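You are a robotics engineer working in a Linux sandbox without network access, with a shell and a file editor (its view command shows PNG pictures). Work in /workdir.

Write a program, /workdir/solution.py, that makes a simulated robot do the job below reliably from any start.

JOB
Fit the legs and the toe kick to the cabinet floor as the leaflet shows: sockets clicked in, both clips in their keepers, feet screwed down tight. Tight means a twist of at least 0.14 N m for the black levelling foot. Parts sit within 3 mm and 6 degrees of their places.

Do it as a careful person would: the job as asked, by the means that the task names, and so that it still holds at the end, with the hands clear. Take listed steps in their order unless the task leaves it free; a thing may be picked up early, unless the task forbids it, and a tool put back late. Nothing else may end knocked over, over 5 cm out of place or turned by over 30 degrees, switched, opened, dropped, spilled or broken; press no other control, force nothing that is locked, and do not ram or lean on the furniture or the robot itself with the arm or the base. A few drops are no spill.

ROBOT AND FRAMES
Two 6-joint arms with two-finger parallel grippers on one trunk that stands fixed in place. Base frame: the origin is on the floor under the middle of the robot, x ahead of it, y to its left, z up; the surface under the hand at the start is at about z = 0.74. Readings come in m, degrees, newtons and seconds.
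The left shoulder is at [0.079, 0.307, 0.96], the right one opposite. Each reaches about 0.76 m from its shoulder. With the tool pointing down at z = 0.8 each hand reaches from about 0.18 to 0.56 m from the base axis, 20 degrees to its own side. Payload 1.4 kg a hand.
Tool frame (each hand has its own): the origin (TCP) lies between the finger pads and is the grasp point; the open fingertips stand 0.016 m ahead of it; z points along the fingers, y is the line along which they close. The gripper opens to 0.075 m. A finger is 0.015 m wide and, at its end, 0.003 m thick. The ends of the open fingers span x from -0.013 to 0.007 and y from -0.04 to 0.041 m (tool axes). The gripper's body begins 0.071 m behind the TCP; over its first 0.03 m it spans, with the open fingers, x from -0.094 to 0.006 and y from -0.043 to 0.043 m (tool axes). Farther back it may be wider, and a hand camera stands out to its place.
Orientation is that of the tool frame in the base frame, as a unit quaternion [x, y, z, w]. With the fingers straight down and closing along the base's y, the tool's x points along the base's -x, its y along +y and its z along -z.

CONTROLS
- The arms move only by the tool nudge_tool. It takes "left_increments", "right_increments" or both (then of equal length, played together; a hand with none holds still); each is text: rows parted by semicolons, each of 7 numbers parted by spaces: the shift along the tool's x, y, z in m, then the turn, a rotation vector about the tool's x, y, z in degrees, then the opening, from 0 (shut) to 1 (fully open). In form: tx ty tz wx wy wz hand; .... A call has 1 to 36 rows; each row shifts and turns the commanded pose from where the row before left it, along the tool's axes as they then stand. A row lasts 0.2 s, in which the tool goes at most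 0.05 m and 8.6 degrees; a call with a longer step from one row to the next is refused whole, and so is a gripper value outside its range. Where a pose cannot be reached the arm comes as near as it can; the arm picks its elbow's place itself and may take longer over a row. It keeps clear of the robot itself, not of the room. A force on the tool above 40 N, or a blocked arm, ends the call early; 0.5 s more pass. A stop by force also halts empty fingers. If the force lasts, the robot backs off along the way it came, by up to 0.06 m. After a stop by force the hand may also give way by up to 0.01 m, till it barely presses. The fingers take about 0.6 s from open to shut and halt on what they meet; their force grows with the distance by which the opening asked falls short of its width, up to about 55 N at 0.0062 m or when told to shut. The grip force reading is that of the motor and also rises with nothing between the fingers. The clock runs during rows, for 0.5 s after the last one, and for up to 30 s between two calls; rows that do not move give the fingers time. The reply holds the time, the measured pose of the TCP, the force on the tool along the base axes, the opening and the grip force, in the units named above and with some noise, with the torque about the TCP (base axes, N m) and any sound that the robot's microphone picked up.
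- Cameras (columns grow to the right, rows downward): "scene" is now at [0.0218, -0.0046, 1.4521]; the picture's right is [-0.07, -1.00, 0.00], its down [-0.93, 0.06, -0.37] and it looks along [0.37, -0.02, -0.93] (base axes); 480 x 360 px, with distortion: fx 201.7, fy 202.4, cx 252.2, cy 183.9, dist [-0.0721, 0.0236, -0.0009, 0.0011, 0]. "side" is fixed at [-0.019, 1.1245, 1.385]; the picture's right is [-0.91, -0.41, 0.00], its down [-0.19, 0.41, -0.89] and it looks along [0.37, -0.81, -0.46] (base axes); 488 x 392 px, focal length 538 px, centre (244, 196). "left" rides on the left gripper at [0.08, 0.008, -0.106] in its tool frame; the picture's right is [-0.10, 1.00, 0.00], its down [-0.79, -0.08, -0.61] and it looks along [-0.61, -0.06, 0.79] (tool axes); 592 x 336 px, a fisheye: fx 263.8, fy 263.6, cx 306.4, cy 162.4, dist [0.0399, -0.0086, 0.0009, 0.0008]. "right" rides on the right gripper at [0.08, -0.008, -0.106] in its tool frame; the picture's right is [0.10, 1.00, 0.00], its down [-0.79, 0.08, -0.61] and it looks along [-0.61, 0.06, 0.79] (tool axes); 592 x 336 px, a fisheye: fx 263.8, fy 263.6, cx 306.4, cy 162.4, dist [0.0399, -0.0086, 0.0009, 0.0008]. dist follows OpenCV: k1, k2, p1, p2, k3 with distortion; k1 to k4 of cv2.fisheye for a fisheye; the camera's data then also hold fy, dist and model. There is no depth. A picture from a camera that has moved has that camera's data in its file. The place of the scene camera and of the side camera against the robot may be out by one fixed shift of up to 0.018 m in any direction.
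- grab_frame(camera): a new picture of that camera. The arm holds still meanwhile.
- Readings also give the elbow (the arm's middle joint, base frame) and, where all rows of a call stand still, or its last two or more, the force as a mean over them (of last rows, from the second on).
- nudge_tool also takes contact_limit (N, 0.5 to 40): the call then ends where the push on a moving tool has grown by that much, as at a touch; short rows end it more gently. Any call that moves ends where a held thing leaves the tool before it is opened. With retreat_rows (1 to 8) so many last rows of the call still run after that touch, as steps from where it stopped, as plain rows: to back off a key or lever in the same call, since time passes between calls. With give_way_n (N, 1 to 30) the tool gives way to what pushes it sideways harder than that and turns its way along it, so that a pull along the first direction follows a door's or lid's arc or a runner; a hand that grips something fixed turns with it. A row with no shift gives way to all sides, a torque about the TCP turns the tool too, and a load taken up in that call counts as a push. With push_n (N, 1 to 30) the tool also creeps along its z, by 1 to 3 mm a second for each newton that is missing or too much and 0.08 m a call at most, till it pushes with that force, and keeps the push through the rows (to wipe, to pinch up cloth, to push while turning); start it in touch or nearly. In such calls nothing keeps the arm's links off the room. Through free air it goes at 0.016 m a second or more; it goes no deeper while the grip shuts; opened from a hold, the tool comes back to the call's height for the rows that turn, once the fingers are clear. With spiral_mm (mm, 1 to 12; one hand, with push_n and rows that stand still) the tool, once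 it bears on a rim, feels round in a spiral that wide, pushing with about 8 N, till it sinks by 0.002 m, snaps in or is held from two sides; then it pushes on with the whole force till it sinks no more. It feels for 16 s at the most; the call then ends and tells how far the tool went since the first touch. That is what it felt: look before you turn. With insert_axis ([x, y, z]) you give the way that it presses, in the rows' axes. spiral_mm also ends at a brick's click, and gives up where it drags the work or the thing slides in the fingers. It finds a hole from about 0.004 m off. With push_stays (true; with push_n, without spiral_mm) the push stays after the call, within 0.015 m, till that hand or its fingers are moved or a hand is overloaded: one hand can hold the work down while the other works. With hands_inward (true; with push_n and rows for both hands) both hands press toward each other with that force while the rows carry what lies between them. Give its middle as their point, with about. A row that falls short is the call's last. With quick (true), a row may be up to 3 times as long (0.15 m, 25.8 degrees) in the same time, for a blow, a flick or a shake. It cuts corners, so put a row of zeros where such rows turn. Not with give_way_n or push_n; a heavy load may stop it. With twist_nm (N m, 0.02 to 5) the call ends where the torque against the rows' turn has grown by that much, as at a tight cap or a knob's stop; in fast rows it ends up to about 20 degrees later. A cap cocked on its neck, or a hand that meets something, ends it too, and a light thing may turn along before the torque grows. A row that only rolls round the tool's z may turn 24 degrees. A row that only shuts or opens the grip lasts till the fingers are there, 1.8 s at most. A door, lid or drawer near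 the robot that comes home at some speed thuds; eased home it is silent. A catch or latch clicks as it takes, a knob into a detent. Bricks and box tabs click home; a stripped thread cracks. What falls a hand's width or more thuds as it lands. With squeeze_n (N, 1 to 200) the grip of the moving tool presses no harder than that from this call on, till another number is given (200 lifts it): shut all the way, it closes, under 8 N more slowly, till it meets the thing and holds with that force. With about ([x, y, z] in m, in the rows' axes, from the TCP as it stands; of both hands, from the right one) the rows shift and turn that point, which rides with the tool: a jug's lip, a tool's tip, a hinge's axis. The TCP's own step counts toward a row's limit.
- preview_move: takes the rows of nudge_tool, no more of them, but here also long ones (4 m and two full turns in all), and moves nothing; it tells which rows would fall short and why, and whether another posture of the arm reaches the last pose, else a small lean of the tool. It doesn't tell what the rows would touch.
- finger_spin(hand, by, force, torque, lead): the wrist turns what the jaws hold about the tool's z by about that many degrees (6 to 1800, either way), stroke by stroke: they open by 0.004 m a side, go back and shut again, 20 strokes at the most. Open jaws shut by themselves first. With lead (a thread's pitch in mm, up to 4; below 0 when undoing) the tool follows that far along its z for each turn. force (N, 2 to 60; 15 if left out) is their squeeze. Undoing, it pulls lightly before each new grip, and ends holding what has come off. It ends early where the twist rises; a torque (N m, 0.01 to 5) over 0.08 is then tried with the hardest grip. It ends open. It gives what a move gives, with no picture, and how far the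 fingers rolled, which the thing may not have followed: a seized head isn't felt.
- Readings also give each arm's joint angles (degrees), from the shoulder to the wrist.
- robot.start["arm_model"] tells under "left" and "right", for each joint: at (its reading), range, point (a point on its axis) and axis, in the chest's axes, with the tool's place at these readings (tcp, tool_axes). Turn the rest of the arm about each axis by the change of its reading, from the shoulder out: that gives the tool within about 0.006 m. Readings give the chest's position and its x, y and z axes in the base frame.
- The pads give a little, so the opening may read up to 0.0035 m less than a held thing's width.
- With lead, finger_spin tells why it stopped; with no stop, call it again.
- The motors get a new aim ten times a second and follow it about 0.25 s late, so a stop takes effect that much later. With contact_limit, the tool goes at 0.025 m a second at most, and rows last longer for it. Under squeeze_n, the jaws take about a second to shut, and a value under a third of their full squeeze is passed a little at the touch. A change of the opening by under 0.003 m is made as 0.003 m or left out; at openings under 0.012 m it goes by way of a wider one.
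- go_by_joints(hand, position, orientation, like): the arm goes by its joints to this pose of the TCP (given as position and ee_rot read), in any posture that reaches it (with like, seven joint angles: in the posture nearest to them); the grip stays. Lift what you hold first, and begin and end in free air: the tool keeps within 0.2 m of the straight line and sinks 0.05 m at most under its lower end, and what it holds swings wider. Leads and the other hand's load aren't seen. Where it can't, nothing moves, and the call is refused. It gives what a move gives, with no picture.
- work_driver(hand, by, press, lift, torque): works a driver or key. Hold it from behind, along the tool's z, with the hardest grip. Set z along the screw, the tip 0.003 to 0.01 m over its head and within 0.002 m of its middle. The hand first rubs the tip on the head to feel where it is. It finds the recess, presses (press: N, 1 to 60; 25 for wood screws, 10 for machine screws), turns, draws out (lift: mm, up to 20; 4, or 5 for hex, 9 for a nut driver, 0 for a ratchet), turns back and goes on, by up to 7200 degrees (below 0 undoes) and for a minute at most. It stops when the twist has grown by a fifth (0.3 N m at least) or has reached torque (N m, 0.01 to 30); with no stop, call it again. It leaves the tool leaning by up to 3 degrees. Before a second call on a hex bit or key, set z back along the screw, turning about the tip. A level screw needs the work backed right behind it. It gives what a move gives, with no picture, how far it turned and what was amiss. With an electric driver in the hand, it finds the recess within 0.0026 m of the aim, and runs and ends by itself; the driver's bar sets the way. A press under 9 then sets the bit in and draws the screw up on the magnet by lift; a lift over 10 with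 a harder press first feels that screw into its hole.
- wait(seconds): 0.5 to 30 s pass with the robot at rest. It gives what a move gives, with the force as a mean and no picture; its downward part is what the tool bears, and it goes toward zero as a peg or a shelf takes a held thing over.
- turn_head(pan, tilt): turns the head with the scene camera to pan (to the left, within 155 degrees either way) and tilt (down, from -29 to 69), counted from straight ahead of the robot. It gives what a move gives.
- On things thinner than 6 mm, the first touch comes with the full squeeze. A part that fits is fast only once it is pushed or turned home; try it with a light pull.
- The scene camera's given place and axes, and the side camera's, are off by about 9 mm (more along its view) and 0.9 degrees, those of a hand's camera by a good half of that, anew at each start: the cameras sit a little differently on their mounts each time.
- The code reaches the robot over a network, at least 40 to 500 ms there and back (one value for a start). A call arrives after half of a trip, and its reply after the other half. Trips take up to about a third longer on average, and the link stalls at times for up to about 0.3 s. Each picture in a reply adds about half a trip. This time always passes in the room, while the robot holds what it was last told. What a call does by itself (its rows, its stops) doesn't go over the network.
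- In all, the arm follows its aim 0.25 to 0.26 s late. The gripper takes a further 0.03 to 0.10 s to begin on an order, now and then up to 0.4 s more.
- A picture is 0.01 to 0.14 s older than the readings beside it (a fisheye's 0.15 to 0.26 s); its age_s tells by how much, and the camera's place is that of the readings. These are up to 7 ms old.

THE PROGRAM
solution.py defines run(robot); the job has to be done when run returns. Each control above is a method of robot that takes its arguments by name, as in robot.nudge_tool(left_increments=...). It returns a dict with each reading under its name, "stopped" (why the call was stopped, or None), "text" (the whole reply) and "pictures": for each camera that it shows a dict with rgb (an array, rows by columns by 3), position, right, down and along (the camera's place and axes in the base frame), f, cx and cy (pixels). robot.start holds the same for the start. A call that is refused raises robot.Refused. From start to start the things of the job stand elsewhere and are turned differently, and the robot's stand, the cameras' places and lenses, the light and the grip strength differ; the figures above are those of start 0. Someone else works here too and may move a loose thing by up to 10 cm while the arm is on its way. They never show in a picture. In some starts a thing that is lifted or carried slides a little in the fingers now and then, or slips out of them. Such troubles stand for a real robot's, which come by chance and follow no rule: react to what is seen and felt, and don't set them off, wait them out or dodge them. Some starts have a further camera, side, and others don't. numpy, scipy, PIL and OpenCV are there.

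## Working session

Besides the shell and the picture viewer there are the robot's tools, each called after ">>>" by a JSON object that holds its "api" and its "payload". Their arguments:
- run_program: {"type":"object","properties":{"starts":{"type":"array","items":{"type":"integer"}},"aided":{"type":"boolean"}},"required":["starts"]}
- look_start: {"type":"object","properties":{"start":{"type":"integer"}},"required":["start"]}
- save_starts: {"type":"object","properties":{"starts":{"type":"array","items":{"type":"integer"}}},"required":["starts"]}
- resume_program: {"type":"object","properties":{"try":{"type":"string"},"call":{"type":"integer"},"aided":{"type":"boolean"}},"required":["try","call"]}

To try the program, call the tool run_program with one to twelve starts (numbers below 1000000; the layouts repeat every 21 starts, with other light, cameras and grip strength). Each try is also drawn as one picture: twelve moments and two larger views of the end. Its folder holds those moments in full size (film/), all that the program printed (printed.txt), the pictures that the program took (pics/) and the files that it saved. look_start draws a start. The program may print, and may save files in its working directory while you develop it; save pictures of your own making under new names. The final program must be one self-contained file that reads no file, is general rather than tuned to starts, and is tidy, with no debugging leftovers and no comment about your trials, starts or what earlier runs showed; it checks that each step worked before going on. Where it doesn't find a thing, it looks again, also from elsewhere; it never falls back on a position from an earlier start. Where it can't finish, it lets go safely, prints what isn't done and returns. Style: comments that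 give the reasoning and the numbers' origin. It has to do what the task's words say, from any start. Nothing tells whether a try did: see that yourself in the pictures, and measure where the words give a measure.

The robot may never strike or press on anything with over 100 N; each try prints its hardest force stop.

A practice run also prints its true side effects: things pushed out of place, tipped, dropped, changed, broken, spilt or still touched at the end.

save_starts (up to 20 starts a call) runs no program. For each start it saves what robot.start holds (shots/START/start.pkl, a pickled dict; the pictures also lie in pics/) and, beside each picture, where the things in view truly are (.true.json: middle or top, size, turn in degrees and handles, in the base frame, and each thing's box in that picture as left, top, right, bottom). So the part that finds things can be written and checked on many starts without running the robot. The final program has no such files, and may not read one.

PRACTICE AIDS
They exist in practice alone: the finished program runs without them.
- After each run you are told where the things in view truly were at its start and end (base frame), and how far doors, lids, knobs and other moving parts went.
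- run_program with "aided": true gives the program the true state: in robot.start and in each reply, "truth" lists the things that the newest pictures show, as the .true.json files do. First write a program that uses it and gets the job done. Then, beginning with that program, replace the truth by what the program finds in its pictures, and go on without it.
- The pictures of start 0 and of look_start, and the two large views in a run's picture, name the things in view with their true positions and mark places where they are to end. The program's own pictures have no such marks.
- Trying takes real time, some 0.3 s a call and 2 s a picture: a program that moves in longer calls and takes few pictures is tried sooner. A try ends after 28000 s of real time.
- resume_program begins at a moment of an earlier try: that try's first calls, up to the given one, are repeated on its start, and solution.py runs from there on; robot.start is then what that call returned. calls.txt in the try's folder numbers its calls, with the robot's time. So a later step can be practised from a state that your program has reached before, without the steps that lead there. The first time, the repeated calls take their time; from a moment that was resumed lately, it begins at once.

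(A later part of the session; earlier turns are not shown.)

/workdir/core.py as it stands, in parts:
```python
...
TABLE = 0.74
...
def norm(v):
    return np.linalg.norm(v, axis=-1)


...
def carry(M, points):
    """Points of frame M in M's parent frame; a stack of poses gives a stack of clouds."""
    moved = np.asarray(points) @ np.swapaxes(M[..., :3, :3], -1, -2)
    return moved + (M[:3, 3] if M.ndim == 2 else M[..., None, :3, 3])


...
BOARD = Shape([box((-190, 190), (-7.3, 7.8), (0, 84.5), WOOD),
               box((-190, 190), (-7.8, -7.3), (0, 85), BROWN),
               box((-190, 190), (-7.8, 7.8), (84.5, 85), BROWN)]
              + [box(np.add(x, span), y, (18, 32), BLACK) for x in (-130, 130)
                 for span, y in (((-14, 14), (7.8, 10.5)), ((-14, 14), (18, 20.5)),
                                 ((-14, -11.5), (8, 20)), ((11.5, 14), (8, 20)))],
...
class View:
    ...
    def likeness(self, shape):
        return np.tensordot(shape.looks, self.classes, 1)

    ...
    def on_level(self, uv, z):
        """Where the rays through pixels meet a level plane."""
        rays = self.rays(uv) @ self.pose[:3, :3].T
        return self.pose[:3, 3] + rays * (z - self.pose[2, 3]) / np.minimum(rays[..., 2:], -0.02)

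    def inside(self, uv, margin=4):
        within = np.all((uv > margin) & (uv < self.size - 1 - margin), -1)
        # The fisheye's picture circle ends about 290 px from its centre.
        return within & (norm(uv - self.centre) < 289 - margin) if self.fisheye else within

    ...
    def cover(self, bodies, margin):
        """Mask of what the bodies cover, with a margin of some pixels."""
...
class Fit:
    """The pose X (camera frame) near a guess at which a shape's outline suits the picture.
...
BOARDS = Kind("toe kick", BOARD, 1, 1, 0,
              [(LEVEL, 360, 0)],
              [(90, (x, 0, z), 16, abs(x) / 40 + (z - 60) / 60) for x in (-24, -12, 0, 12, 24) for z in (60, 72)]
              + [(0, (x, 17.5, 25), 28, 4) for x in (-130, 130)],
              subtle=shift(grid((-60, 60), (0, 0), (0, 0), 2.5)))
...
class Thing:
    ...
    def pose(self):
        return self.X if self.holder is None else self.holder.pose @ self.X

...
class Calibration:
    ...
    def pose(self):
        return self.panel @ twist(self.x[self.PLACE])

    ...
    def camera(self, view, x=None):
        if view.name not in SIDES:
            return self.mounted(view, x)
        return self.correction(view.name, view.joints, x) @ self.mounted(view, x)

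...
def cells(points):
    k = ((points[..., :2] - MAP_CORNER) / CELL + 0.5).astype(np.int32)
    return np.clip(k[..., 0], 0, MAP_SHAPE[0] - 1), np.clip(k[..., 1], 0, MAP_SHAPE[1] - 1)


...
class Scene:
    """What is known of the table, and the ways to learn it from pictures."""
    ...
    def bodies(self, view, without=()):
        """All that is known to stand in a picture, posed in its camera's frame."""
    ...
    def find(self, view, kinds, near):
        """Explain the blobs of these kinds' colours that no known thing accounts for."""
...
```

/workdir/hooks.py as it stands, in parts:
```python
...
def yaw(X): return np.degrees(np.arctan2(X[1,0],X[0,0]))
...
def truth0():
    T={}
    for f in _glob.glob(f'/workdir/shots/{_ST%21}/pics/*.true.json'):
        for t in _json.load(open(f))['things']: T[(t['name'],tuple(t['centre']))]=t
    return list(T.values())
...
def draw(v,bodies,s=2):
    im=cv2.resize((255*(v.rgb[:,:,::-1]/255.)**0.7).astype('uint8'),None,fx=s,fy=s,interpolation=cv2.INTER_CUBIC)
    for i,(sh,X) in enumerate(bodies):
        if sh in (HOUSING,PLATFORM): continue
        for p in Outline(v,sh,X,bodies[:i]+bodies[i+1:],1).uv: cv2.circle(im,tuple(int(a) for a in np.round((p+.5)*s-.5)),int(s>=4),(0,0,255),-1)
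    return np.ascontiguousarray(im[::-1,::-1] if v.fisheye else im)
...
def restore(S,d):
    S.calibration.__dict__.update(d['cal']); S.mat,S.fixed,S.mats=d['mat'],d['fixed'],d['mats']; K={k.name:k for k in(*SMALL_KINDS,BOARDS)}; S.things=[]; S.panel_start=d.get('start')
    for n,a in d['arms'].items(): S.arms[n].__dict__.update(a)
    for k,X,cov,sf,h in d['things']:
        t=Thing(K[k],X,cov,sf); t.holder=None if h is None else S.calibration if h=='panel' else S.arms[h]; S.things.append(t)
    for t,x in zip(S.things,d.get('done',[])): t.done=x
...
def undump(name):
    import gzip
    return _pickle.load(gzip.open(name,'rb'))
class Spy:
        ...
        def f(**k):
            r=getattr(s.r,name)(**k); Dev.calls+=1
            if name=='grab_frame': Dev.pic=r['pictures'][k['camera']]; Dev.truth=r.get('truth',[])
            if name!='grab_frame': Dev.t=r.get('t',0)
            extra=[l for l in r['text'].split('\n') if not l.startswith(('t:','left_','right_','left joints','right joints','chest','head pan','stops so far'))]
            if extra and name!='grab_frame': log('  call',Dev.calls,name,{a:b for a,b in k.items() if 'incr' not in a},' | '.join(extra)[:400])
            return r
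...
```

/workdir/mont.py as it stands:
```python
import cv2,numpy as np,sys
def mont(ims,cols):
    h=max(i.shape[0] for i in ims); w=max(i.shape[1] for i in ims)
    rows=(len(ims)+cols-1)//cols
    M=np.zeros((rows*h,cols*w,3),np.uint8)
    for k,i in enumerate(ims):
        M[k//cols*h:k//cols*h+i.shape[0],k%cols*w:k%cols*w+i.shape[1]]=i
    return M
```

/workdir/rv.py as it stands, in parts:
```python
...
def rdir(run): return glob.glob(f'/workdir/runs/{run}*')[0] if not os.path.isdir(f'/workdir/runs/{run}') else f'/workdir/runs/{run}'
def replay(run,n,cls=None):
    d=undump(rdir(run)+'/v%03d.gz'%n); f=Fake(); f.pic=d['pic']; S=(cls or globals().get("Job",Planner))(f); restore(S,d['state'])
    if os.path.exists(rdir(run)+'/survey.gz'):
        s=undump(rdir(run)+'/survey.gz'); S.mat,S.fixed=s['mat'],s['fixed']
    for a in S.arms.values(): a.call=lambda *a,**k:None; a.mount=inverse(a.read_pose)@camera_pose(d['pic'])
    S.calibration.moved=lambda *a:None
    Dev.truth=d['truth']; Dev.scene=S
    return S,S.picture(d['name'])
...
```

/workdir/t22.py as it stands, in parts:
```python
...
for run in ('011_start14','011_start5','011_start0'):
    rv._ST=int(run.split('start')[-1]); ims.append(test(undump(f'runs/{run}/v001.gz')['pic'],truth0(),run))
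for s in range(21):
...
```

```bash
cd /workdir && sed -n 331,640p src/p9_job.py
```

```text
        if not self.snapped:
            raise Trouble("the socket does not click in")
        self.let_go(socket, self.calibration)

    def fit_leg(self, seat):
        leg = self.bring(LEGS, seat)
        self.snapped = False
        self.push_home(leg, self.enter(leg, seat, (0,)), 9)
        self.let_go(leg, self.calibration)

    def fit_board(self, seat):
        """Nothing guides the board, so it is put down by sight, measured, and set again until
        its keepers stand under the tongues' places; these have 1.5 mm of play."""
        aim = seat
        for _ in range(8):
            board = self.in_seat(BOARDS, seat)
            again = board is None and self.place_board(aim)
            board = self.in_seat(BOARDS, seat)
            self.measure_board(board)
            errors = carry(board.X, KEEPERS) - carry(seat, KEEPERS)
            # Along the board a clip can make up for more by turning, and a fitted one proves it right.
            limits = [[0.0027] * 2 if self.in_seat(CLIPS, X) else [0.0017, 0.0012] for X in self.seats(CLIPS)]
            if (np.abs(errors[:, :2]) < limits).all():
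                return
            if again and norm(errors).max() < 0.005:
                # About half of an error comes back each time.
                aim = aim @ twist(untwist(inverse(seat) @ board.X) * [-0.5, -0.5, 0, 0, 0, -0.5])
            board.hand_to(None)
        raise Trouble("the toe kick does not come to stand in its place")

    def place_board(self, seat):
        """True if the board was near its place already, and so has only been shifted."""
        near = any(gap(t.pose, self.panel @ seat)[0] < 0.02 and gap(t.pose, self.panel @ seat)[1] < 6
                   for t in self.loose(BOARDS))
        if near:
            # Lifted only a little, it may even have a clip in a keeper.
            move = self.approach(lambda: self.plan(BOARDS, self.panel @ seat))
            self.grasp(move, 0.008)
        board = move.thing if near else self.bring(BOARDS, seat)
        for clip in self.things:
            clip.done &= clip.kind is not CLIPS
        self.line_up(board, seat, 0.005 if near else 0.008, 0.002)
        self.line_up(board, seat, 0.005, 0.0005, 0.2)
        self.lower(board, 0.02)
        self.let_go(board, self.calibration)
        return near

    def fit_clip(self, seat):
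        """Slide the ring down its leg; if the tongue lands on the keeper's rim, turn a little."""
        board, clip = self.in_seat(BOARDS, self.seats(BOARDS)[0]), self.bring(CLIPS, seat)
        x, y, _ = min(carry(inverse(seat) @ board.X, KEEPERS), key=norm)
        arm, goal = clip.holder, self.enter(clip, seat @ rot(2, np.clip(np.degrees(x / -y), -2, 2)), (2.5,))
        # Only a board that has stayed in its place has the tongue in its keeper.
        board.done = False
        arm.work(clip.tip, [(shift(h * UP) @ goal, -UP) for h in (0.045, 0.035, 0.025, 0.017)], rest=0)
        for turn in (0, 2, -2, 4, -4):
            turned = goal @ clip.X @ rot(2, turn) @ inverse(clip.X)
            arm.work(clip.tip, [(shift(h * UP) @ turned, -f * UP)
                                for h, f in ((0.015, 0), (0.011, 1), (0.008, 1), (0.005, 1), (0.002, 2), (0, 3))], rest=2)
            if -arm.off(goal, clip.tip)[2] < 0.004:
                return self.let_go(clip, self.calibration)
            arm.work(clip.tip, [(shift(h * UP) @ turned, 0 * UP) for h in (0.01, 0.016)])
        raise Trouble("the clip's tongue does not go into its keeper")

    def fit_foot(self, seat):
        """Stand the stud in the leg, where it sinks 5 mm before it meets the thread."""
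        foot = self.bring(FEET, seat)
        self.enter(foot, seat, (2.5,), 0.005)
        foot.holder.send([shift(0.001 * UP) @ foot.holder.aim])
        self.let_go(foot, self.calibration)
        foot.X = seat @ shift((FEET.stroke - 0.005) * UP)

    # -- screwing

    def screw_down(self, foot, seat):
        """Turn the foot down stroke by stroke, with the arm and grasp that sweep farthest."""
        obstacles = Obstacles(self.heights([foot]))
        sweep = min((Sweep(arm, seat, grasp, obstacles) for arm in self.arms.values()
                     for grasp in FEET.grasps[tilt(FEET.grasps) > 125]), key=lambda sweep: sweep.cost)
        arm, first, height = sweep.arm, sweep.headings[0], (foot.X - seat)[2, 3]
        if len(sweep.headings) < 3:
            raise Trouble("no hand can turn the foot")
        arm.travel(sweep.pose(first, 0.04), FULL_OPENING)
        view = self.picture(arm.name)
        if not self.measure(foot, view) or norm((foot.X - seat)[:2, 3]) > 0.006:
            self.check(foot, seat @ shift(height * UP), 0.006, 12)
        arm.settle(sweep.pose(first, height + 0.018), sweep.tip, 0.002, 2, tries=2)
        unseen = 360
        for _ in range(int(2400 / np.ptp(sweep.headings))):
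            arm.settle(sweep.pose(first, height), sweep.tip, tries=3)
            if unseen > 180:
                # A look now and then tells whether the thread draws the foot down as it should.
                height, unseen = self.foot_height(foot, sweep, height), 0
                arm.settle(sweep.pose(first, height), sweep.tip, tries=2)
            arm.anchor(sweep.pose(first, height))
            tight, now, height = self.stroke(sweep, height)
            if tight:
                height = self.foot_height(foot, sweep, height)
                self.withdraw(arm)
                if height > 0.0025:
                    raise Trouble("the foot jams before it is down")
                return
            arm.work(sweep.tip, [(sweep.pose(p, height), 0 * UP) for p in sweep.way(now, first)])
            unseen += first - now
        raise Trouble("the foot does not come tight")

    def foot_height(self, foot, sweep, expected):
        """How far the foot stands above its seat, seen from between the open fingers."""
        foot.X, foot.cov = sweep.seat @ shift(expected * UP), spread((1.5, 1.5, 0.5), (0.5, 0.5, 0))
        self.measure(foot, self.picture(sweep.arm.name))
        return max(0, (foot.X - sweep.seat)[2, 3])

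    def stroke(self, sweep, height):
        """Grip, turn and open. Whether the foot came tight, and the heading and height reached."""
        arm, first, now = sweep.arm, sweep.headings[0], sweep.headings[0]

        def sunk(heading):
            return max(0, height - (first - heading) / 360 * PITCH)

        def turn(headings, push, **options):
            return arm.work(sweep.tip, [(sweep.pose(p, sunk(p)), -push * UP) for p in headings], **options)

        def tighten():
            """Against the thread's end each further degree adds about 0.1 N m."""
            for more in np.arange(1.5, 14, 1.5):
                turn([now - more], 1, rest=2, squeeze_n=28)
                if arm.torque[2] > TIGHT and arm.send([], rest=3) and arm.torque[2] > TIGHT:
                    return True
            return False

        # The thread ends abruptly. The pads, squeezing 14 N, slip at about 0.5 N m and so spare
        # it; the stop on twist, which friction can also set off, keeps the slipping short.
        arm.send([], 0, rest=2, squeeze_n=14)
        tight = False
        for limit in (0.07, 0.14, 0.25):
            if abs(arm.width - FEET.widths[0]) > 0.005:
                break
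            stopped = turn(sweep.way(now, sweep.headings[-1]), 2, twist_nm=limit)["short"]
            now = sweep.reached()
            tight = (stopped or arm.torque[2] > 0.2) and tighten()
            now = sweep.reached()
            if tight or not stopped:
                break
            arm.send([], rest=1, squeeze_n=14)
        # The fingers open while they still twist, so that nothing turns the foot back.
        arm.send([], ROUND_THE_FOOT, rest=3)
        return tight, now, sunk(now)

    # -- checking

    def in_seat(self, kind, seat):
        return next((thing for thing in self.things if thing.kind is kind and thing.holder is self.calibration
                     and norm((thing.X - seat)[:2, 3]) < 0.04), None)

    def measure(self, thing, view):
        """Measure a fitted part against the panel."""
        return self.see_panel(view) and self.see(view, thing, spread(1, 1), spread(4, 6), least=0.45)

    def check(self, thing, seat, within, degrees):
        """See that a part is in its place; if it is not, it counts as loose again."""
        def pictures():
            # The hand that has just let go sees it from above, unless the board is in the way.
            for arm in self.arms.values():
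                if norm(arm.pose[:3, 3] - thing.middle) < 0.1 and thing.kind is not CLIPS:
                    yield self.picture(arm.name)
            yield from self.views(thing.middle, 0.09, thing)

        seen = 0
        for view in pictures():
            if self.measure(thing, view):
                X = min(inverse(seat) @ thing.X @ thing.kind.alike, key=lambda X: gap(X, LEVEL)[1])
                angle = tilt(X) if thing.kind is FEET else gap(X, LEVEL)[1]
                if norm(carry(X, thing.kind.shape.middle) - thing.kind.shape.middle) < within and angle < degrees:
                    return
                seen += 1
        thing.hand_to(None)
        if not seen:
            self.things.remove(thing)
        raise Trouble(f"the {thing.kind.name} is not in its place")

    def measure_board(self, board):
        """Look at both ends of the board."""
        for end in mm((-130, -80, 30), (130, -80, 30)):
            if not any(self.see_standing(view, board) for view in self.views(carry(self.panel, end), 0.1, count=2)):
                self.things.remove(board)
                raise Trouble("the toe kick is not where it was put")


# --------------------------------------------------------------------------------------- job

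class Job(Fitter):
    def open_steps(self):
        """The seats whose part is not yet fitted and checked, in the leaflet's order. Far seats
        come first, as the hand has to lean over the near ones to reach them."""
        return [(kind, seat) for kind in LEAFLET_ORDER
                for seat in sorted(self.seats(kind), key=lambda X: -(self.panel @ X)[0, 3])
                if not getattr(self.in_seat(kind, seat), "done", False)]

    def prepare(self):
        self.inspect()
        self.search(self.missing)
        self.gather()

    def make_reachable(self):
        """Fingers can only hold the toe kick upright, and so they reach less far than for the rest."""
        for _ in range(3):
            way = self.panel_way()
            if way is None:
                return
            self.draw_panel(way)

    def restore_panel(self):
        """Put the panel back; it stops 15 mm short, as the leaflet may stand right behind."""
        for _ in range(3):
            way = (self.panel_start - self.panel)[:3, 3] * [1, 1, 0]
            if way[0] < 0.03:
                return
            self.push_panel(way - 0.015 * unit(way))
        raise Trouble("the panel does not go back to its place")

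    def step(self, kind, seat):
        # The panel lies loose and creeps a little under each push.
        self.calibration.loosen_panel(0.5, 0.1)
        if kind is LEGS and not any(thing.kind is LEGS and thing.done for thing in self.things):
            self.make_reachable()
        if kind is BOARDS or self.in_seat(kind, seat) is None:
            {SOCKETS: self.fit_socket, LEGS: self.fit_leg, BOARDS: self.fit_board,
             CLIPS: self.fit_clip, FEET: self.fit_foot}[kind](seat)
        thing = self.in_seat(kind, seat)
        if kind is FEET:
            self.screw_down(thing, seat)
        elif kind is not BOARDS:
            # The job allows 3 mm and 6 degrees. A socket that has clicked can be nowhere else.
            self.check(thing, seat, *((0.005, 8) if kind is SOCKETS else (0.0027, 5.5)))
        thing.done = True

    def recover(self):
        """Open empty hands before they move, and take stock before a held part is put down."""
        for arm in self.arms.values():
            if arm.load is None and not arm.opening:
                arm.send([], max(arm.width + GAPE, 0.04), rest=3)
        self.look_round()
        for arm in self.arms.values():
            if arm.load:
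                self.set_down(self.plan_aside(arm.load))

    def attempt(self, action, *arguments):
        """Whether an action goes through. Whatever stops it, the hands must stay in control."""
        try:
            action(*arguments)
            return True
        except Exception as trouble:
            self.note(trouble)
            return False

    def note(self, trouble):
        print(f"Setback: {trouble}.")
        for arm in self.arms.values():
            if not arm.parked:
                arm.mishaps.append(arm.pose)

    def work(self):
        """Go on with the first open step; after a mishap take stock and try again."""
        self.panel_start = self.panel
        setbacks, fewest, in_order = 0, np.inf, self.attempt(self.prepare)
        while self.open_steps() and setbacks < 10:
            setbacks += 1
            if len(self.open_steps()) < fewest:
                setbacks, fewest = 0, len(self.open_steps())
                for arm in self.arms.values():
                    arm.mishaps.clear()
            in_order = (in_order or self.attempt(self.recover)) and self.attempt(self.step, *self.open_steps()[0])
        if not self.open_steps() and not any(self.attempt(self.restore_panel) for _ in range(2)):
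            print("Not done: the panel lies nearer to the robot than it did.")

    def clear_away(self, arm):
        """What is still held is stood on whatever lies under it, never dropped."""
        if arm.load:
            self.lower(arm.load, 0.3)
            self.let_go(arm.load, None)
        elif not arm.parked:
            arm.send([], max(arm.width, arm.opening, 0.064), rest=3)
            arm.send([shift(0.03 * UP) @ arm.read_pose])
        arm.park()

    def finish(self):
        if any(arm.load for arm in self.arms.values()):
            self.attempt(self.recover)
        for arm in self.arms.values():
            if not any(self.attempt(self.clear_away, arm) for _ in range(3)):
                print(f"Not done: the {arm.name} hand is not back at the robot's side.")
        for kind, seat in self.open_steps():
            print(f"Not done: the {kind.name} at {np.round(seat[:2, 3], 3)} m from the panel's middle.")


def run(robot):
    job = Job(robot)
    # What the head does not make out straight ahead, it may when turned.
    if not any(job.attempt(job.begin, pan) for pan in (0, 15, -15)):
        print("Not done: anything, as the table could not be made out.")
        return
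    job.work()
    job.finish()
```

```bash
cd /workdir && cat t43.py; echo ----; cat rv.py; echo ----; cat tp.py; echo ----; cat build.py ed.py; ls runs | tail -20; ls runs/039_start40 | head -80
```

```text
from rv import *
import rv; rv.log=lambda *a:None
ims=[]
for run in sys.argv[1:]:
    S,v=replay(run,1); restore(S,undump(rdir(run)+'/survey.gz')); v.pose=S.calibration.camera(v); S.things=[]
    F=Fit.colours
    def col(f):
        r=F(f); print('  fit',np.round((v.pose@f.X)[:3,3]*1000),'y%.0f q%.2f s%.2f n%.0f'%(yaw(v.pose@f.X),f.quality,f.score,f.support),np.round(r,2).tolist()); return r
    Fit.colours=col
    S.find(v,(BOARDS,),2); Fit.colours=F; print(run,[np.round(t.middle*1000) for t in S.things])
    im=draw(v,S.bodies(v),4)[900:1200,500:1400]; lk=cv2.resize(np.uint8(255*v.likeness(BOARD)),None,fx=4,fy=4,interpolation=0)[900:1200,500:1400]
    ims+= [im,np.dstack([lk]*3)]
cv2.imwrite('tmp/a.png',mont(ims,2))
----
# replay helper: scene + view of picture n of a run
import sys,os,glob
os.environ['OMP_NUM_THREADS']='1'
from mont import mont
_src=open('/workdir/core.py').read(); _h=open('/workdir/hooks.py').read()
_h=_h.replace("_LOG=open('log.txt','w',buffering=1)","import sys; _LOG=sys.stdout").replace("_ST=int(_os.getcwd().split('start')[-1].split('_')[0])","_ST=0")
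_h=_h.replace("@wrap(Scene,'picture')\n","")
exec(compile(_src,'core.py','exec')); exec(compile(_h,'hooks.py','exec'))
class Fake:
    start={f'{n}_{k}':v for n in SIDES for k,v in(('position',[0,0,0]),('ee_rot',[0,0,0,1]),('joint angles',[0]*7),('gripper_width',0),('ft_torque',[0]*3),('force',[0]*3))}
    start['pictures']={n:dict(right=[1,0,0],down=[0,1,0],along=[0,0,1],position=[0,0,0]) for n in SIDES}
    def grab_frame(s,camera): return {'pictures':{camera:s.pic}}
def rdir(run): return glob.glob(f'/workdir/runs/{run}*')[0] if not os.path.isdir(f'/workdir/runs/{run}') else f'/workdir/runs/{run}'
def replay(run,n,cls=None):
    d=undump(rdir(run)+'/v%03d.gz'%n); f=Fake(); f.pic=d['pic']; S=(cls or globals().get("Job",Planner))(f); restore(S,d['state'])
    if os.path.exists(rdir(run)+'/survey.gz'):
        s=undump(rdir(run)+'/survey.gz'); S.mat,S.fixed=s['mat'],s['fixed']
    for a in S.arms.values(): a.call=lambda *a,**k:None; a.mount=inverse(a.read_pose)@camera_pose(d['pic'])
    S.calibration.moved=lambda *a:None
    Dev.truth=d['truth']; Dev.scene=S
    return S,S.picture(d['name'])
def label(im,t): cv2.putText(im,str(t),(4,16),0,0.55,(0,255,255),2); return im
if __name__=='__main__':
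    run=sys.argv[1]; ims=[]; s=float(os.environ.get('S',1.3)); raw=os.environ.get('RAW')
    for n in sys.argv[2:]:
        S,v=replay(run,int(n))
        if not raw and v.name in SIDES:
            log=lambda *a:None
            S.see_panel(v)
            for t in S.things:
                if t.holder is S.arms[v.name]: S.see(v,t,spread(2,3))
        im=draw(v,[] if raw=='2' else S.bodies(v),s)
        if os.environ.get('CROP'):
            x,y,w,h=[int(float(a)*s) for a in os.environ['CROP'].split(',')]; im=np.ascontiguousarray(im[y:y+h,x:x+w])
        ims.append(label(im,n))
    cv2.imwrite('/workdir/tmp/a.png',mont(ims,int(os.environ.get('C',2))))
----
from rv import *
import rv; rv.log=lambda *a:None
import time
def hp(M,arm):
    q=arm.joints_at(M); return 'lean%.0f room%.0f roll%.0f'%(180-tilt(M),joint_room(q),q[5])
for run in sys.argv[1:]:
    S=Job(Fake()); restore(S,undump(rdir(run)+'/survey.gz')); print('=====',run,S.panel[:2,3]*1000,yaw(S.panel))
    for a in S.arms.values(): a.joints=joints_for(a.side,a.home); a.read_pose=a.home
    stamp(S.fixed,ARM_BASES,LEVEL)
    def aside(t):
        t0=time.time(); m=S.plan_aside(t)
        if isinstance(m,Scoop): print('aside SCOOP',t.kind.name,np.round(t.middle*1000),m.cost,hp(m.pick,m.arm),m.drag[:3,3]*1000); t.put(m.drag@t.pose)
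        else: print('aside',t.kind.name,np.round(t.middle*1000),m.arm.name,'c%.1f w%d'%(m.cost,t.kind.costs[m.index[1]]),hp(m.pick,m.arm),'->',hp(m.place,m.arm),np.round(m.target[:2,3]*1000),'y%.0f %.1fs'%(yaw(m.target),time.time()-t0)); t.put(m.target)
    S.put_aside=aside
    class Stop(Exception): pass
    def park(): raise Stop
    for a in S.arms.values(): a.park=park
    try: S.gather()
    except Trouble as e: print('FAIL gather',e)
    for kind in (SOCKETS,LEGS,BOARDS,CLIPS,FEET):
        if kind is LEGS and S.panel_way() is not None:
            way=S.panel_way(); print('aside: WAY',way*1000)
            try: rv.checkpoint=lambda *a:None; S.draw_panel(way)
            except Stop: S.calibration.panel=shift(way)@S.calibration.panel
            except Trouble as e: print('FAIL draw',e)
        for seat in sorted(S.seats(kind),key=lambda X:-(S.panel@X)[0,3]):
            out=[];t0=time.time()
            for _ in range(6):
                try: m=S.plan(kind,S.panel@seat)
                except Trouble as e:
                    out.append('FAIL '+str(e))
                    if S.loose(kind): t=S.loose(kind)[0]; out.append(str(t.middle*1000)); t.put(S.panel@seat); t.hand_to(S.calibration)
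                    break
                if isinstance(m,Scoop):
                    out.append('SCOOP %s c%.1f w%.0f %s %s'%(np.round(m.thing.middle*1000),m.cost,m.width*1000,hp(m.pick,m.arm),m.drag[:3,3]*1000)); m.thing.put(m.drag@m.thing.pose); continue
                out.append('%s c%.1f w%d %s -> %s%s'%(m.arm.name[0],m.cost,kind.costs[m.index[1]],hp(m.pick,m.arm),hp(m.place,m.arm),'' if m.final else ' at %s'%np.round(m.target[:2,3]*100).astype(int)))
                m.thing.put(m.target)
                if m.final: m.thing.hand_to(S.calibration); break
            if len(out)>1 or m.cost>11 or os.environ.get('V'): print(kind.name,np.round((S.panel@seat)[:2,3]*100).astype(int),' | '.join(out),'%.1fs'%(time.time()-t0))
----
import glob,sys
src=''.join(open(f).read() for f in sorted(glob.glob('/workdir/src/p*.py')))
open('/workdir/core.py','w').write(src)
if len(sys.argv)>1:
    open('/workdir/solution.py','w').write(src if sys.argv[1]=='final' else src+'\n\n'+open('/workdir/hooks.py').read()+'\n'+(open(sys.argv[1]).read() if sys.argv[1]!='dev' else ''))
import glob
def sub(a,b,n=1):
    fs=[f for f in glob.glob('/workdir/src/p*.py') if a in open(f).read()]
    assert len(fs)==1,(fs,a)
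    s=open(fs[0]).read(); assert n==0 or s.count(a)==n,(s.count(a),a); open(fs[0],'w').write(s.replace(a,b))
def cut(a,b,new):
    """replace from the start of a up to (not including) b"""
    fs=[f for f in glob.glob('/workdir/src/p*.py') if a in open(f).read()]
    assert len(fs)==1,(fs,a)
    s=open(fs[0]).read(); i=s.index(a); j=len(s) if b is None else s.index(b,i+1); open(fs[0],'w').write(s[:i]+new+s[j:])
035_start3
036_start4
037_start4
038_start13
038_start14
038_start15
038_start16
038_start17
038_start18
038_start19
038_start20
039_start21
039_start26
039_start35
039_start36
039_start37
039_start39
039_start40
039_start41
040_start37
calls.txt
cp_110.gz
cp_136.gz
cp_147.gz
cp_151.gz
cp_160.gz
cp_163.gz
cp_212.gz
cp_238.gz
cp_261.gz
cp_287.gz
cp_317.gz
cp_342.gz
cp_344.gz
cp_368.gz
cp_370.gz
cp_394.gz
cp_396.gz
cp_420.gz
cp_422.gz
cp_446.gz
cp_448.gz
cp_472.gz
cp_474.gz
cp_498.gz
cp_51.gz
cp_76.gz
film
film.png
log.txt
pics
printed.txt
solution.py
survey.gz
v001.gz
v002.gz
v003.gz
v004.gz
v005.gz
v006.gz
v007.gz
v008.gz
v009.gz
v010.gz
v011.gz
v012.gz
v013.gz
v014.gz
v015.gz
v016.gz
v017.gz
v018.gz
v019.gz
v020.gz
v021.gz
v022.gz
v023.gz
v024.gz
v025.gz
v026.gz
v027.gz
v028.gz
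v029.gz
v030.gz
v031.gz
v032.gz
v033.gz
v034.gz
v035.gz
v036.gz
v037.gz
v038.gz
v039.gz
v040.gz
v041.gz
v042.gz
v043.gz
v044.gz
v045.gz
v046.gz
```

```bash
cd /workdir && python3 build.py && cat > t44.py <<'E'
from rv import *
import rv; rv.log=lambda *a:None
ims=[]
for run in sys.argv[1:]:
    S,v=replay(run,1); restore(S,undump(rdir(run)+'/survey.gz')); v.pose=S.calibration.camera(v); S.things=[]
    uv = np.dstack(np.meshgrid(*(np.arange(1.5, n, 4) for n in v.size)))
    ground = v.on_level(uv, TABLE + 0.015)
    allowed = S.mat[cells(ground)] & v.inside(uv, 0)
    allowed = np.kron(allowed, np.ones((4, 4), bool)) & ~v.cover(S.bodies(v), 2)
    E=Scene.explain
    def ex(S,view,blob,allowed,kinds):
        r=E(S,view,blob,allowed,kinds); print('  blob',cv2.boundingRect(np.uint8(blob)),blob.sum(),'%.2f'%(view.likeness(BOARD)[blob]>0.7).mean(),r is not None); return r
    Scene.explain=ex
    F=Fit.colours
    def col(f):
        r=F(f); print('    fit',np.round((v.pose@f.X)[:3,3]*1000),'y%.0f q%.2f s%.2f n%.0f'%(yaw(v.pose@f.X),f.quality,f.score,f.support),np.round(r,2).tolist()); return r
    Fit.colours=col
    S.find(v,(BOARDS,),2); Scene.explain=E; Fit.colours=F
    print(run,[np.round(t.middle*1000) for t in S.things])
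    im=draw(v,S.bodies(v),3)[560:1000,300:1200]; lk=cv2.resize(np.uint8(np.dstack([255*v.likeness(BOARD)*allowed,255*v.likeness(BOARD),100*allowed+155*v.likeness(BOARD)])),None,fx=3,fy=3,interpolation=0)[560:1000,300:1200]
    ims+= [im,lk]
cv2.imwrite('tmp/a.png',mont(ims,2))
E
python3 t44.py 039_start40 038_start19 031_start7 | cut -c1-150 | head -70
```

```text
    fit [ 477. -307.  742.] y9 q0.11 s0.09 n61 [0.54, 1.0, 0.06]
    fit [ 477. -295.  737.] y-177 q0.18 s0.14 n87 [0.03, 1.0, 0.0]
    fit [ 459. -329.  741.] y168 q0.13 s0.13 n64 [0.1, 1.0, 0.0]
    fit [ 464. -343.  738.] y-16 q0.10 s0.09 n53 [0.47, 1.0, 0.19]
  blob (333, 144, 45, 77) 2356 0.98 False
    fit [225. 107. 743.] y-91 q0.66 s0.64 n393 [0.6, 1.0, 0.72]
    fit [227. 110. 738.] y89 q0.44 s0.43 n329 [0.37, 1.0, 0.21]
    fit [247. 279. 754.] y-179 q0.40 s0.29 n158 [0.42, 0.6, 0.0]
    fit [209. 249. 740.] y15 q0.16 s0.15 n48 [0.06, 0.48, 0.0]
  blob (159, 225, 141, 16) 1409 0.89 False
    fit [301. 298. 742.] y0 q0.49 s0.48 n202 [0.07, 0.76, 0.0]
    fit [302. 300. 739.] y-179 q0.52 s0.49 n242 [0.51, 0.74, 0.0]
    fit [226. 259. 739.] y-158 q0.09 s0.09 n34 [0.22, 0.54, 0.0]
    fit [231. 257. 740.] y23 q0.13 s0.13 n40 [0.04, 0.56, 0.0]
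  blob (139, 148, 31, 85) 1271 0.99 False
    fit [ 266. -352.  737.] y-162 q0.17 s0.16 n67 [0.07, 0.66, 0.0]
    fit [ 266. -363.  743.] y22 q0.11 s0.11 n52 [0.44, 0.67, 0.0]
    fit [ 219. -398.  738.] y-137 q0.10 s0.10 n57 [0.08, 0.8, 0.0]
    fit [ 229. -396.  738.] y44 q0.08 s0.08 n53 [0.22, 0.82, 0.0]
  blob (374, 219, 24, 17) 281 0.68 False
    fit [ 227. -222.  741.] y-38 q0.11 s0.10 n44 [0.19, 0.57, 0.0]
    fit [ 215. -196.  741.] y131 q0.17 s0.14 n63 [0.18, 0.58, 0.0]
    fit [ 237. -218.  740.] y156 q0.12 s0.12 n37 [0.15, 0.57, 0.0]
    fit [ 189. -191.  739.] y-5 q0.16 s0.16 n49 [0.29, 0.41, 0.0]
  blob (311, 232, 21, 16) 232 0.79 False
    fit [ 571. -316.  739.] y-173 q0.10 s0.10 n47 [0.06, 1.0, 0.0]
    fit [ 569. -344.  737.] y-5 q0.17 s0.12 n86 [0.39, 1.0, 0.01]
    fit [ 574. -355.  743.] y162 q0.13 s0.12 n53 [0.17, 1.0, 0.0]
    fit [ 570. -383.  740.] y-38 q0.10 s0.09 n30 [0.05, 1.0, 0.0]
  blob (344, 125, 17, 13) 154 0.78 False
    fit [361. 383. 739.] y48 q0.08 s0.08 n29 [0.13, 1.0, 0.0]
    fit [371. 409. 740.] y-128 q0.08 s0.07 n39 [0.12, 1.0, 0.0]
    fit [382. 414. 739.] y73 q0.05 s0.05 n32 [0.13, 1.0, 0.0]
    fit [379. 420. 739.] y-104 q0.08 s0.07 n41 [0.13, 1.0, 0.0]
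  blob (119, 180, 14, 12) 127 0.43 False
    fit [823. 488. 742.] y104 q0.03 s0.03 n17 [0.44, 1.0, 0.0]
    fit [821. 489. 737.] y130 q0.03 s0.03 n16 [0.44, 1.0, 0.0]
    fit [810. 482. 739.] y-66 q0.05 s0.05 n25 [0.11, 1.0, 0.0]
    fit [817. 331. 739.] y26 q0.07 s0.06 n24 [0.07, 1.0, 0.0]
  blob (132, 88, 41, 3) 119 0.96 False
    fit [476. 194. 740.] y-157 q0.06 s0.03 n26 [0.16, 0.99, 0.0]
    fit [479. 185. 739.] y21 q0.13 s0.13 n43 [0.14, 0.98, 0.0]
    fit [473. 202. 741.] y-121 q0.08 s0.08 n33 [0.1, 0.95, 0.0]
    fit [476. 190. 749.] y-90 q0.17 s0.13 n79 [0.04, 1.0, 0.0]
  blob (182, 148, 12, 11) 104 0.19 False
    fit [213. 297. 745.] y-1 q0.45 s0.43 n141 [0.08, 0.5, 0.0]
    fit [210. 299. 739.] y-179 q0.46 s0.43 n164 [0.46, 0.48, 0.0]
    fit [194. 330. 741.] y158 q0.10 s0.09 n33 [0.34, 0.45, 0.0]
    fit [209. 323. 740.] y-22 q0.15 s0.14 n49 [0.05, 0.49, 0.0]
  blob (133, 238, 16, 8) 100 0.90 False
    fit [602. 383. 739.] y-151 q0.07 s0.06 n30 [0.21, 1.0, 0.01]
    fit [572. 371. 740.] y31 q0.10 s0.09 n30 [0.12, 1.0, 0.0]
    fit [561. 389. 739.] y-123 q0.11 s0.11 n47 [0.06, 1.0, 0.0]
    fit [569. 340. 737.] y14 q0.12 s0.09 n50 [0.08, 1.0, 0.0]
  blob (141, 128, 11, 10) 89 0.26 False
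    fit [ 827. -332.  739.] y120 q0.05 s0.04 n24 [0.37, 1.0, 0.0]
    fit [ 824. -334.  740.] y147 q0.08 s0.07 n31 [0.38, 1.0, 0.08]
    fit [ 817. -342.  741.] y-33 q0.12 s0.11 n39 [0.12, 1.0, 0.01]
    fit [ 816. -341.  741.] y-56 q0.06 s0.06 n24 [0.02, 1.0, 0.0]
  blob (336, 88, 20, 4) 61 0.97 False
    fit [ 323. -523.  740.] y118 q0.15 s0.14 n80 [0.18, 1.0, 0.0]
    fit [ 321. -532.  741.] y-61 q0.13 s0.13 n65 [0.17, 1.0, 0.0]
    fit [ 310. -505.  737.] y97 q0.06 s0.03 n36 [0.18, 1.0, 0.02]
    fit [ 302. -505.  739.] y-85 q0.13 s0.12 n64 [0.12, 1.0, 0.0]
  blob (418, 202, 7, 6) 29 0.72 False
039_start40 []Traceback (most recent call last):
  File "/workdir/t44.py", line 5, in <module>
    S,v=replay(run,1); restore(S,undump(rdir(run)+'/survey.gz')); v.pose=S.calibration.camera(v); S.things=[]
                                 ~~~~~~^^^^^^^^^^^^^^^^^^^^^^^^
  File "hooks.py", line 47, in undump
    return _pickle.load(gzip.open(name,'rb'))
                        ~~~~~~~~~^^^^^^^^^^^
    binary_file = GzipFile(filename, gz_mode, compresslevel)
    fileobj = self.myfileobj = builtins.open(filename, mode or 'rb')
                               ~~~~~~~~~~~~~^^^^^^^^^^^^^^^^^^^^^^^^
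FileNotFoundError: [Errno 2] No such file or directory: '/workdir/runs/038_start19/survey.gz'
```

View /workdir/tmp/a.png

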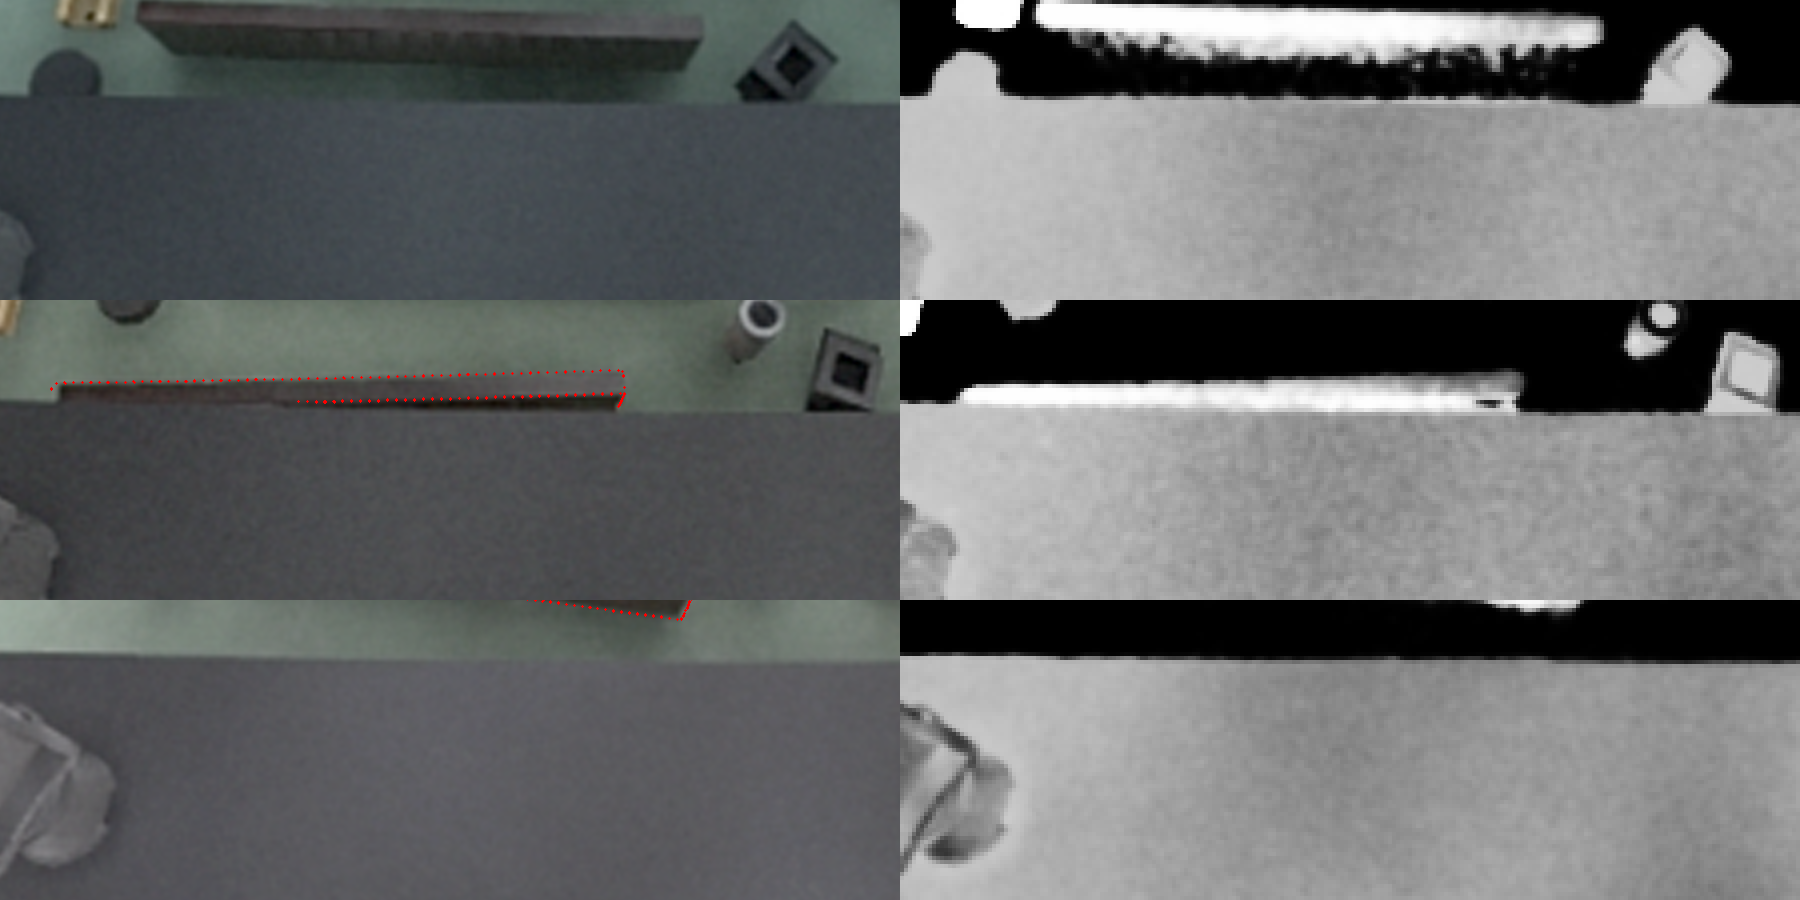

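```bash
cd /workdir && cat > t44.py <<'E'
from rv import *
import rv; rv.log=lambda *a:None
for d in sorted(glob.glob('runs/03[1-9]_*/survey.gz')):
    run=d.split('/')[1]
    if not os.path.exists(rdir(run)+'/v001.gz'): continue
    S,v=replay(run,1)
    if v.name!='scene': continue
    restore(S,undump(rdir(run)+'/survey.gz')); v.pose=S.calibration.camera(v); S.things=[]
    rv._ST=int(run.split('start')[1]); tr=[u for u in truth0() if 'board' in u['name']]
    F=Fit.colours; out=[]
    def col(f):
        r=F(f); X=v.pose@f.X
        e=min(norm((carry(X,BOARD.middle)-u['centre'])[:2]) for u in tr)*1000 if tr else -1
        dy=(yaw(X)-tr[0]['yaw']+180)%360-180 if tr else 0
        out.append((f.score,r[0],r[1],r[2],e,dy,f.support)); return (0,0,0) if 1 else r
    Fit.colours=col
    S.find(v,(BOARDS,),2); Fit.colours=F
    out.sort(key=lambda o:-o[0]-0.5*o[1])
    print(run,' | '.join('s%.2f c%.2f v%.2f h%.2f e%.0f y%.0f n%.0f'%o for o in out[:3]))
E
python3 t44.py | cut -c1-200
```

```text
031_start0 s0.90 c0.74 v1.00 h0.75 e3 y1 n441 | s0.57 c0.58 v1.00 h0.69 e9 y-180 n331 | s0.34 c0.41 v1.00 h0.08 e313 y-87 n182
031_start1 s0.87 c0.72 v1.00 h0.80 e3 y-0 n435 | s0.54 c0.52 v1.00 h0.03 e9 y180 n333 | s0.29 c0.44 v1.00 h0.01 e364 y-89 n154
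031_start10 s0.87 c0.82 v1.00 h0.67 e2 y0 n429 | s0.56 c0.54 v1.00 h0.29 e10 y-180 n332 | s0.35 c0.49 v1.00 h0.53 e166 y-1 n198
031_start11 s0.77 c0.83 v1.00 h0.48 e3 y0 n468 | s0.81 c0.25 v1.00 h0.01 e14 y-179 n411 | s0.43 c0.42 v0.78 h0.00 e350 y86 n180
031_start12 s0.84 c0.73 v1.00 h0.71 e2 y-0 n475 | s0.54 c0.43 v1.00 h0.37 e10 y180 n371 | s0.48 c0.47 v0.76 h0.00 e306 y-84 n230
031_start2 s0.87 c0.73 v0.88 h0.56 e1 y0 n407 | s0.58 c0.56 v0.87 h0.64 e12 y-179 n364 | s0.36 c0.42 v0.76 h0.00 e296 y-101 n168
031_start3 s0.83 c0.83 v1.00 h0.37 e2 y-0 n590 | s0.87 c0.27 v1.00 h0.01 e12 y-180 n500 | s0.32 c0.41 v1.00 h0.00 e378 y100 n190
031_start4 s0.83 c0.82 v1.00 h0.48 e4 y-0 n557 | s0.87 c0.27 v1.00 h0.38 e10 y179 n473 | s0.36 c0.42 v1.00 h0.00 e290 y100 n217
031_start5 s0.80 c0.80 v1.00 h0.37 e1 y1 n561 | s0.83 c0.19 v1.00 h0.67 e12 y-179 n532 | s0.30 c0.39 v1.00 h0.04 e522 y85 n186
031_start6 s0.87 c0.81 v1.00 h0.72 e4 y0 n585 | s0.51 c0.46 v1.00 h0.10 e10 y-180 n374 | s0.34 c0.43 v1.00 h0.03 e397 y-93 n207
031_start7 s0.76 c0.73 v1.00 h0.65 e43 y-1 n422 | s0.48 c0.53 v1.00 h0.47 e46 y180 n328 | s0.35 c0.45 v1.00 h0.01 e284 y-87 n222
031_start9 s0.89 c0.73 v1.00 h0.58 e2 y0 n443 | s0.56 c0.52 v1.00 h0.32 e10 y180 n332 | s0.33 c0.47 v1.00 h0.09 e383 y-85 n155
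038_start13 s0.87 c0.83 v1.00 h0.62 e2 y-0 n503 | s0.55 c0.51 v1.00 h0.21 e10 y180 n381 | s0.29 c0.48 v1.00 h0.06 e439 y95 n172
038_start14 s0.85 c0.87 v1.00 h0.30 e3 y-0 n545 | s0.52 c0.49 v1.00 h0.20 e10 y180 n369 | s0.30 c0.37 v1.00 h0.04 e322 y-94 n188
038_start15 s0.80 c0.84 v1.00 h0.66 e17 y-0 n565 | s0.48 c0.50 v1.00 h0.12 e18 y-180 n361 | s0.30 c0.38 v1.00 h0.00 e356 y-82 n199
038_start16 s0.85 c0.78 v1.00 h0.32 e3 y-0 n436 | s0.55 c0.47 v1.00 h0.05 e9 y180 n348 | s0.23 c0.52 v1.00 h0.15 e458 y84 n134
038_start17 s0.66 c0.82 v1.00 h0.47 e8 y-0 n403 | s0.73 c0.27 v1.00 h0.01 e11 y180 n377 | s0.43 c0.41 v0.76 h0.00 e372 y88 n185
038_start18 s0.94 c0.79 v0.57 h0.48 e3 y0 n197 | s0.45 c0.43 v0.76 h0.00 e284 y-92 n178 | s0.40 c0.02 v0.76 h0.00 e297 y89 n138
038_start20 s0.85 c0.84 v1.00 h0.44 e2 y-0 n493 | s0.55 c0.51 v1.00 h0.20 e12 y180 n393 | s0.31 c0.41 v1.00 h0.00 e291 y-90 n193
039_start21 s0.92 c0.75 v1.00 h0.78 e2 y0 n512 | s0.57 c0.54 v1.00 h0.68 e10 y-180 n389 | s0.34 c0.40 v1.00 h0.12 e311 y-86 n218
039_start26 s0.76 c0.79 v1.00 h0.54 e3 y1 n536 | s0.83 c0.18 v1.00 h0.14 e13 y-179 n479 | s0.31 c0.38 v1.00 h0.00 e520 y85 n191
039_start35 s0.87 c0.76 v1.00 h0.41 e3 y-0 n521 | s0.55 c0.57 v1.00 h0.65 e10 y180 n399 | s0.30 c0.40 v1.00 h0.03 e322 y-94 n183
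039_start36 s0.86 c0.78 v1.00 h0.66 e4 y-0 n438 | s0.53 c0.48 v1.00 h0.25 e10 y180 n336 | s0.35 c0.37 v0.91 h0.00 e338 y-82 n169
039_start37 s0.85 c0.84 v1.00 h0.48 e5 y0 n430 | s0.53 c0.49 v1.00 h0.01 e9 y-180 n337 | s0.21 c0.53 v1.00 h0.01 e456 y85 n136
039_start39 s0.89 c0.76 v0.58 h0.60 e2 y0 n231 | s0.43 c0.42 v0.77 h0.00 e286 y-91 n197 | s0.48 c0.01 v0.76 h0.00 e297 y89 n188
039_start40 s0.64 c0.60 v1.00 h0.72 e49 y-0 n393 | s0.49 c0.51 v0.74 h0.00 e243 y-88 n242 | s0.43 c0.46 v0.48 h0.00 e232 y-88 n164
039_start41 s0.88 c0.81 v1.00 h0.46 e4 y1 n450 | s0.53 c0.46 v1.00 h0.34 e11 y-179 n340 | s0.37 c0.36 v0.92 h0.00 e266 y-91 n187
```

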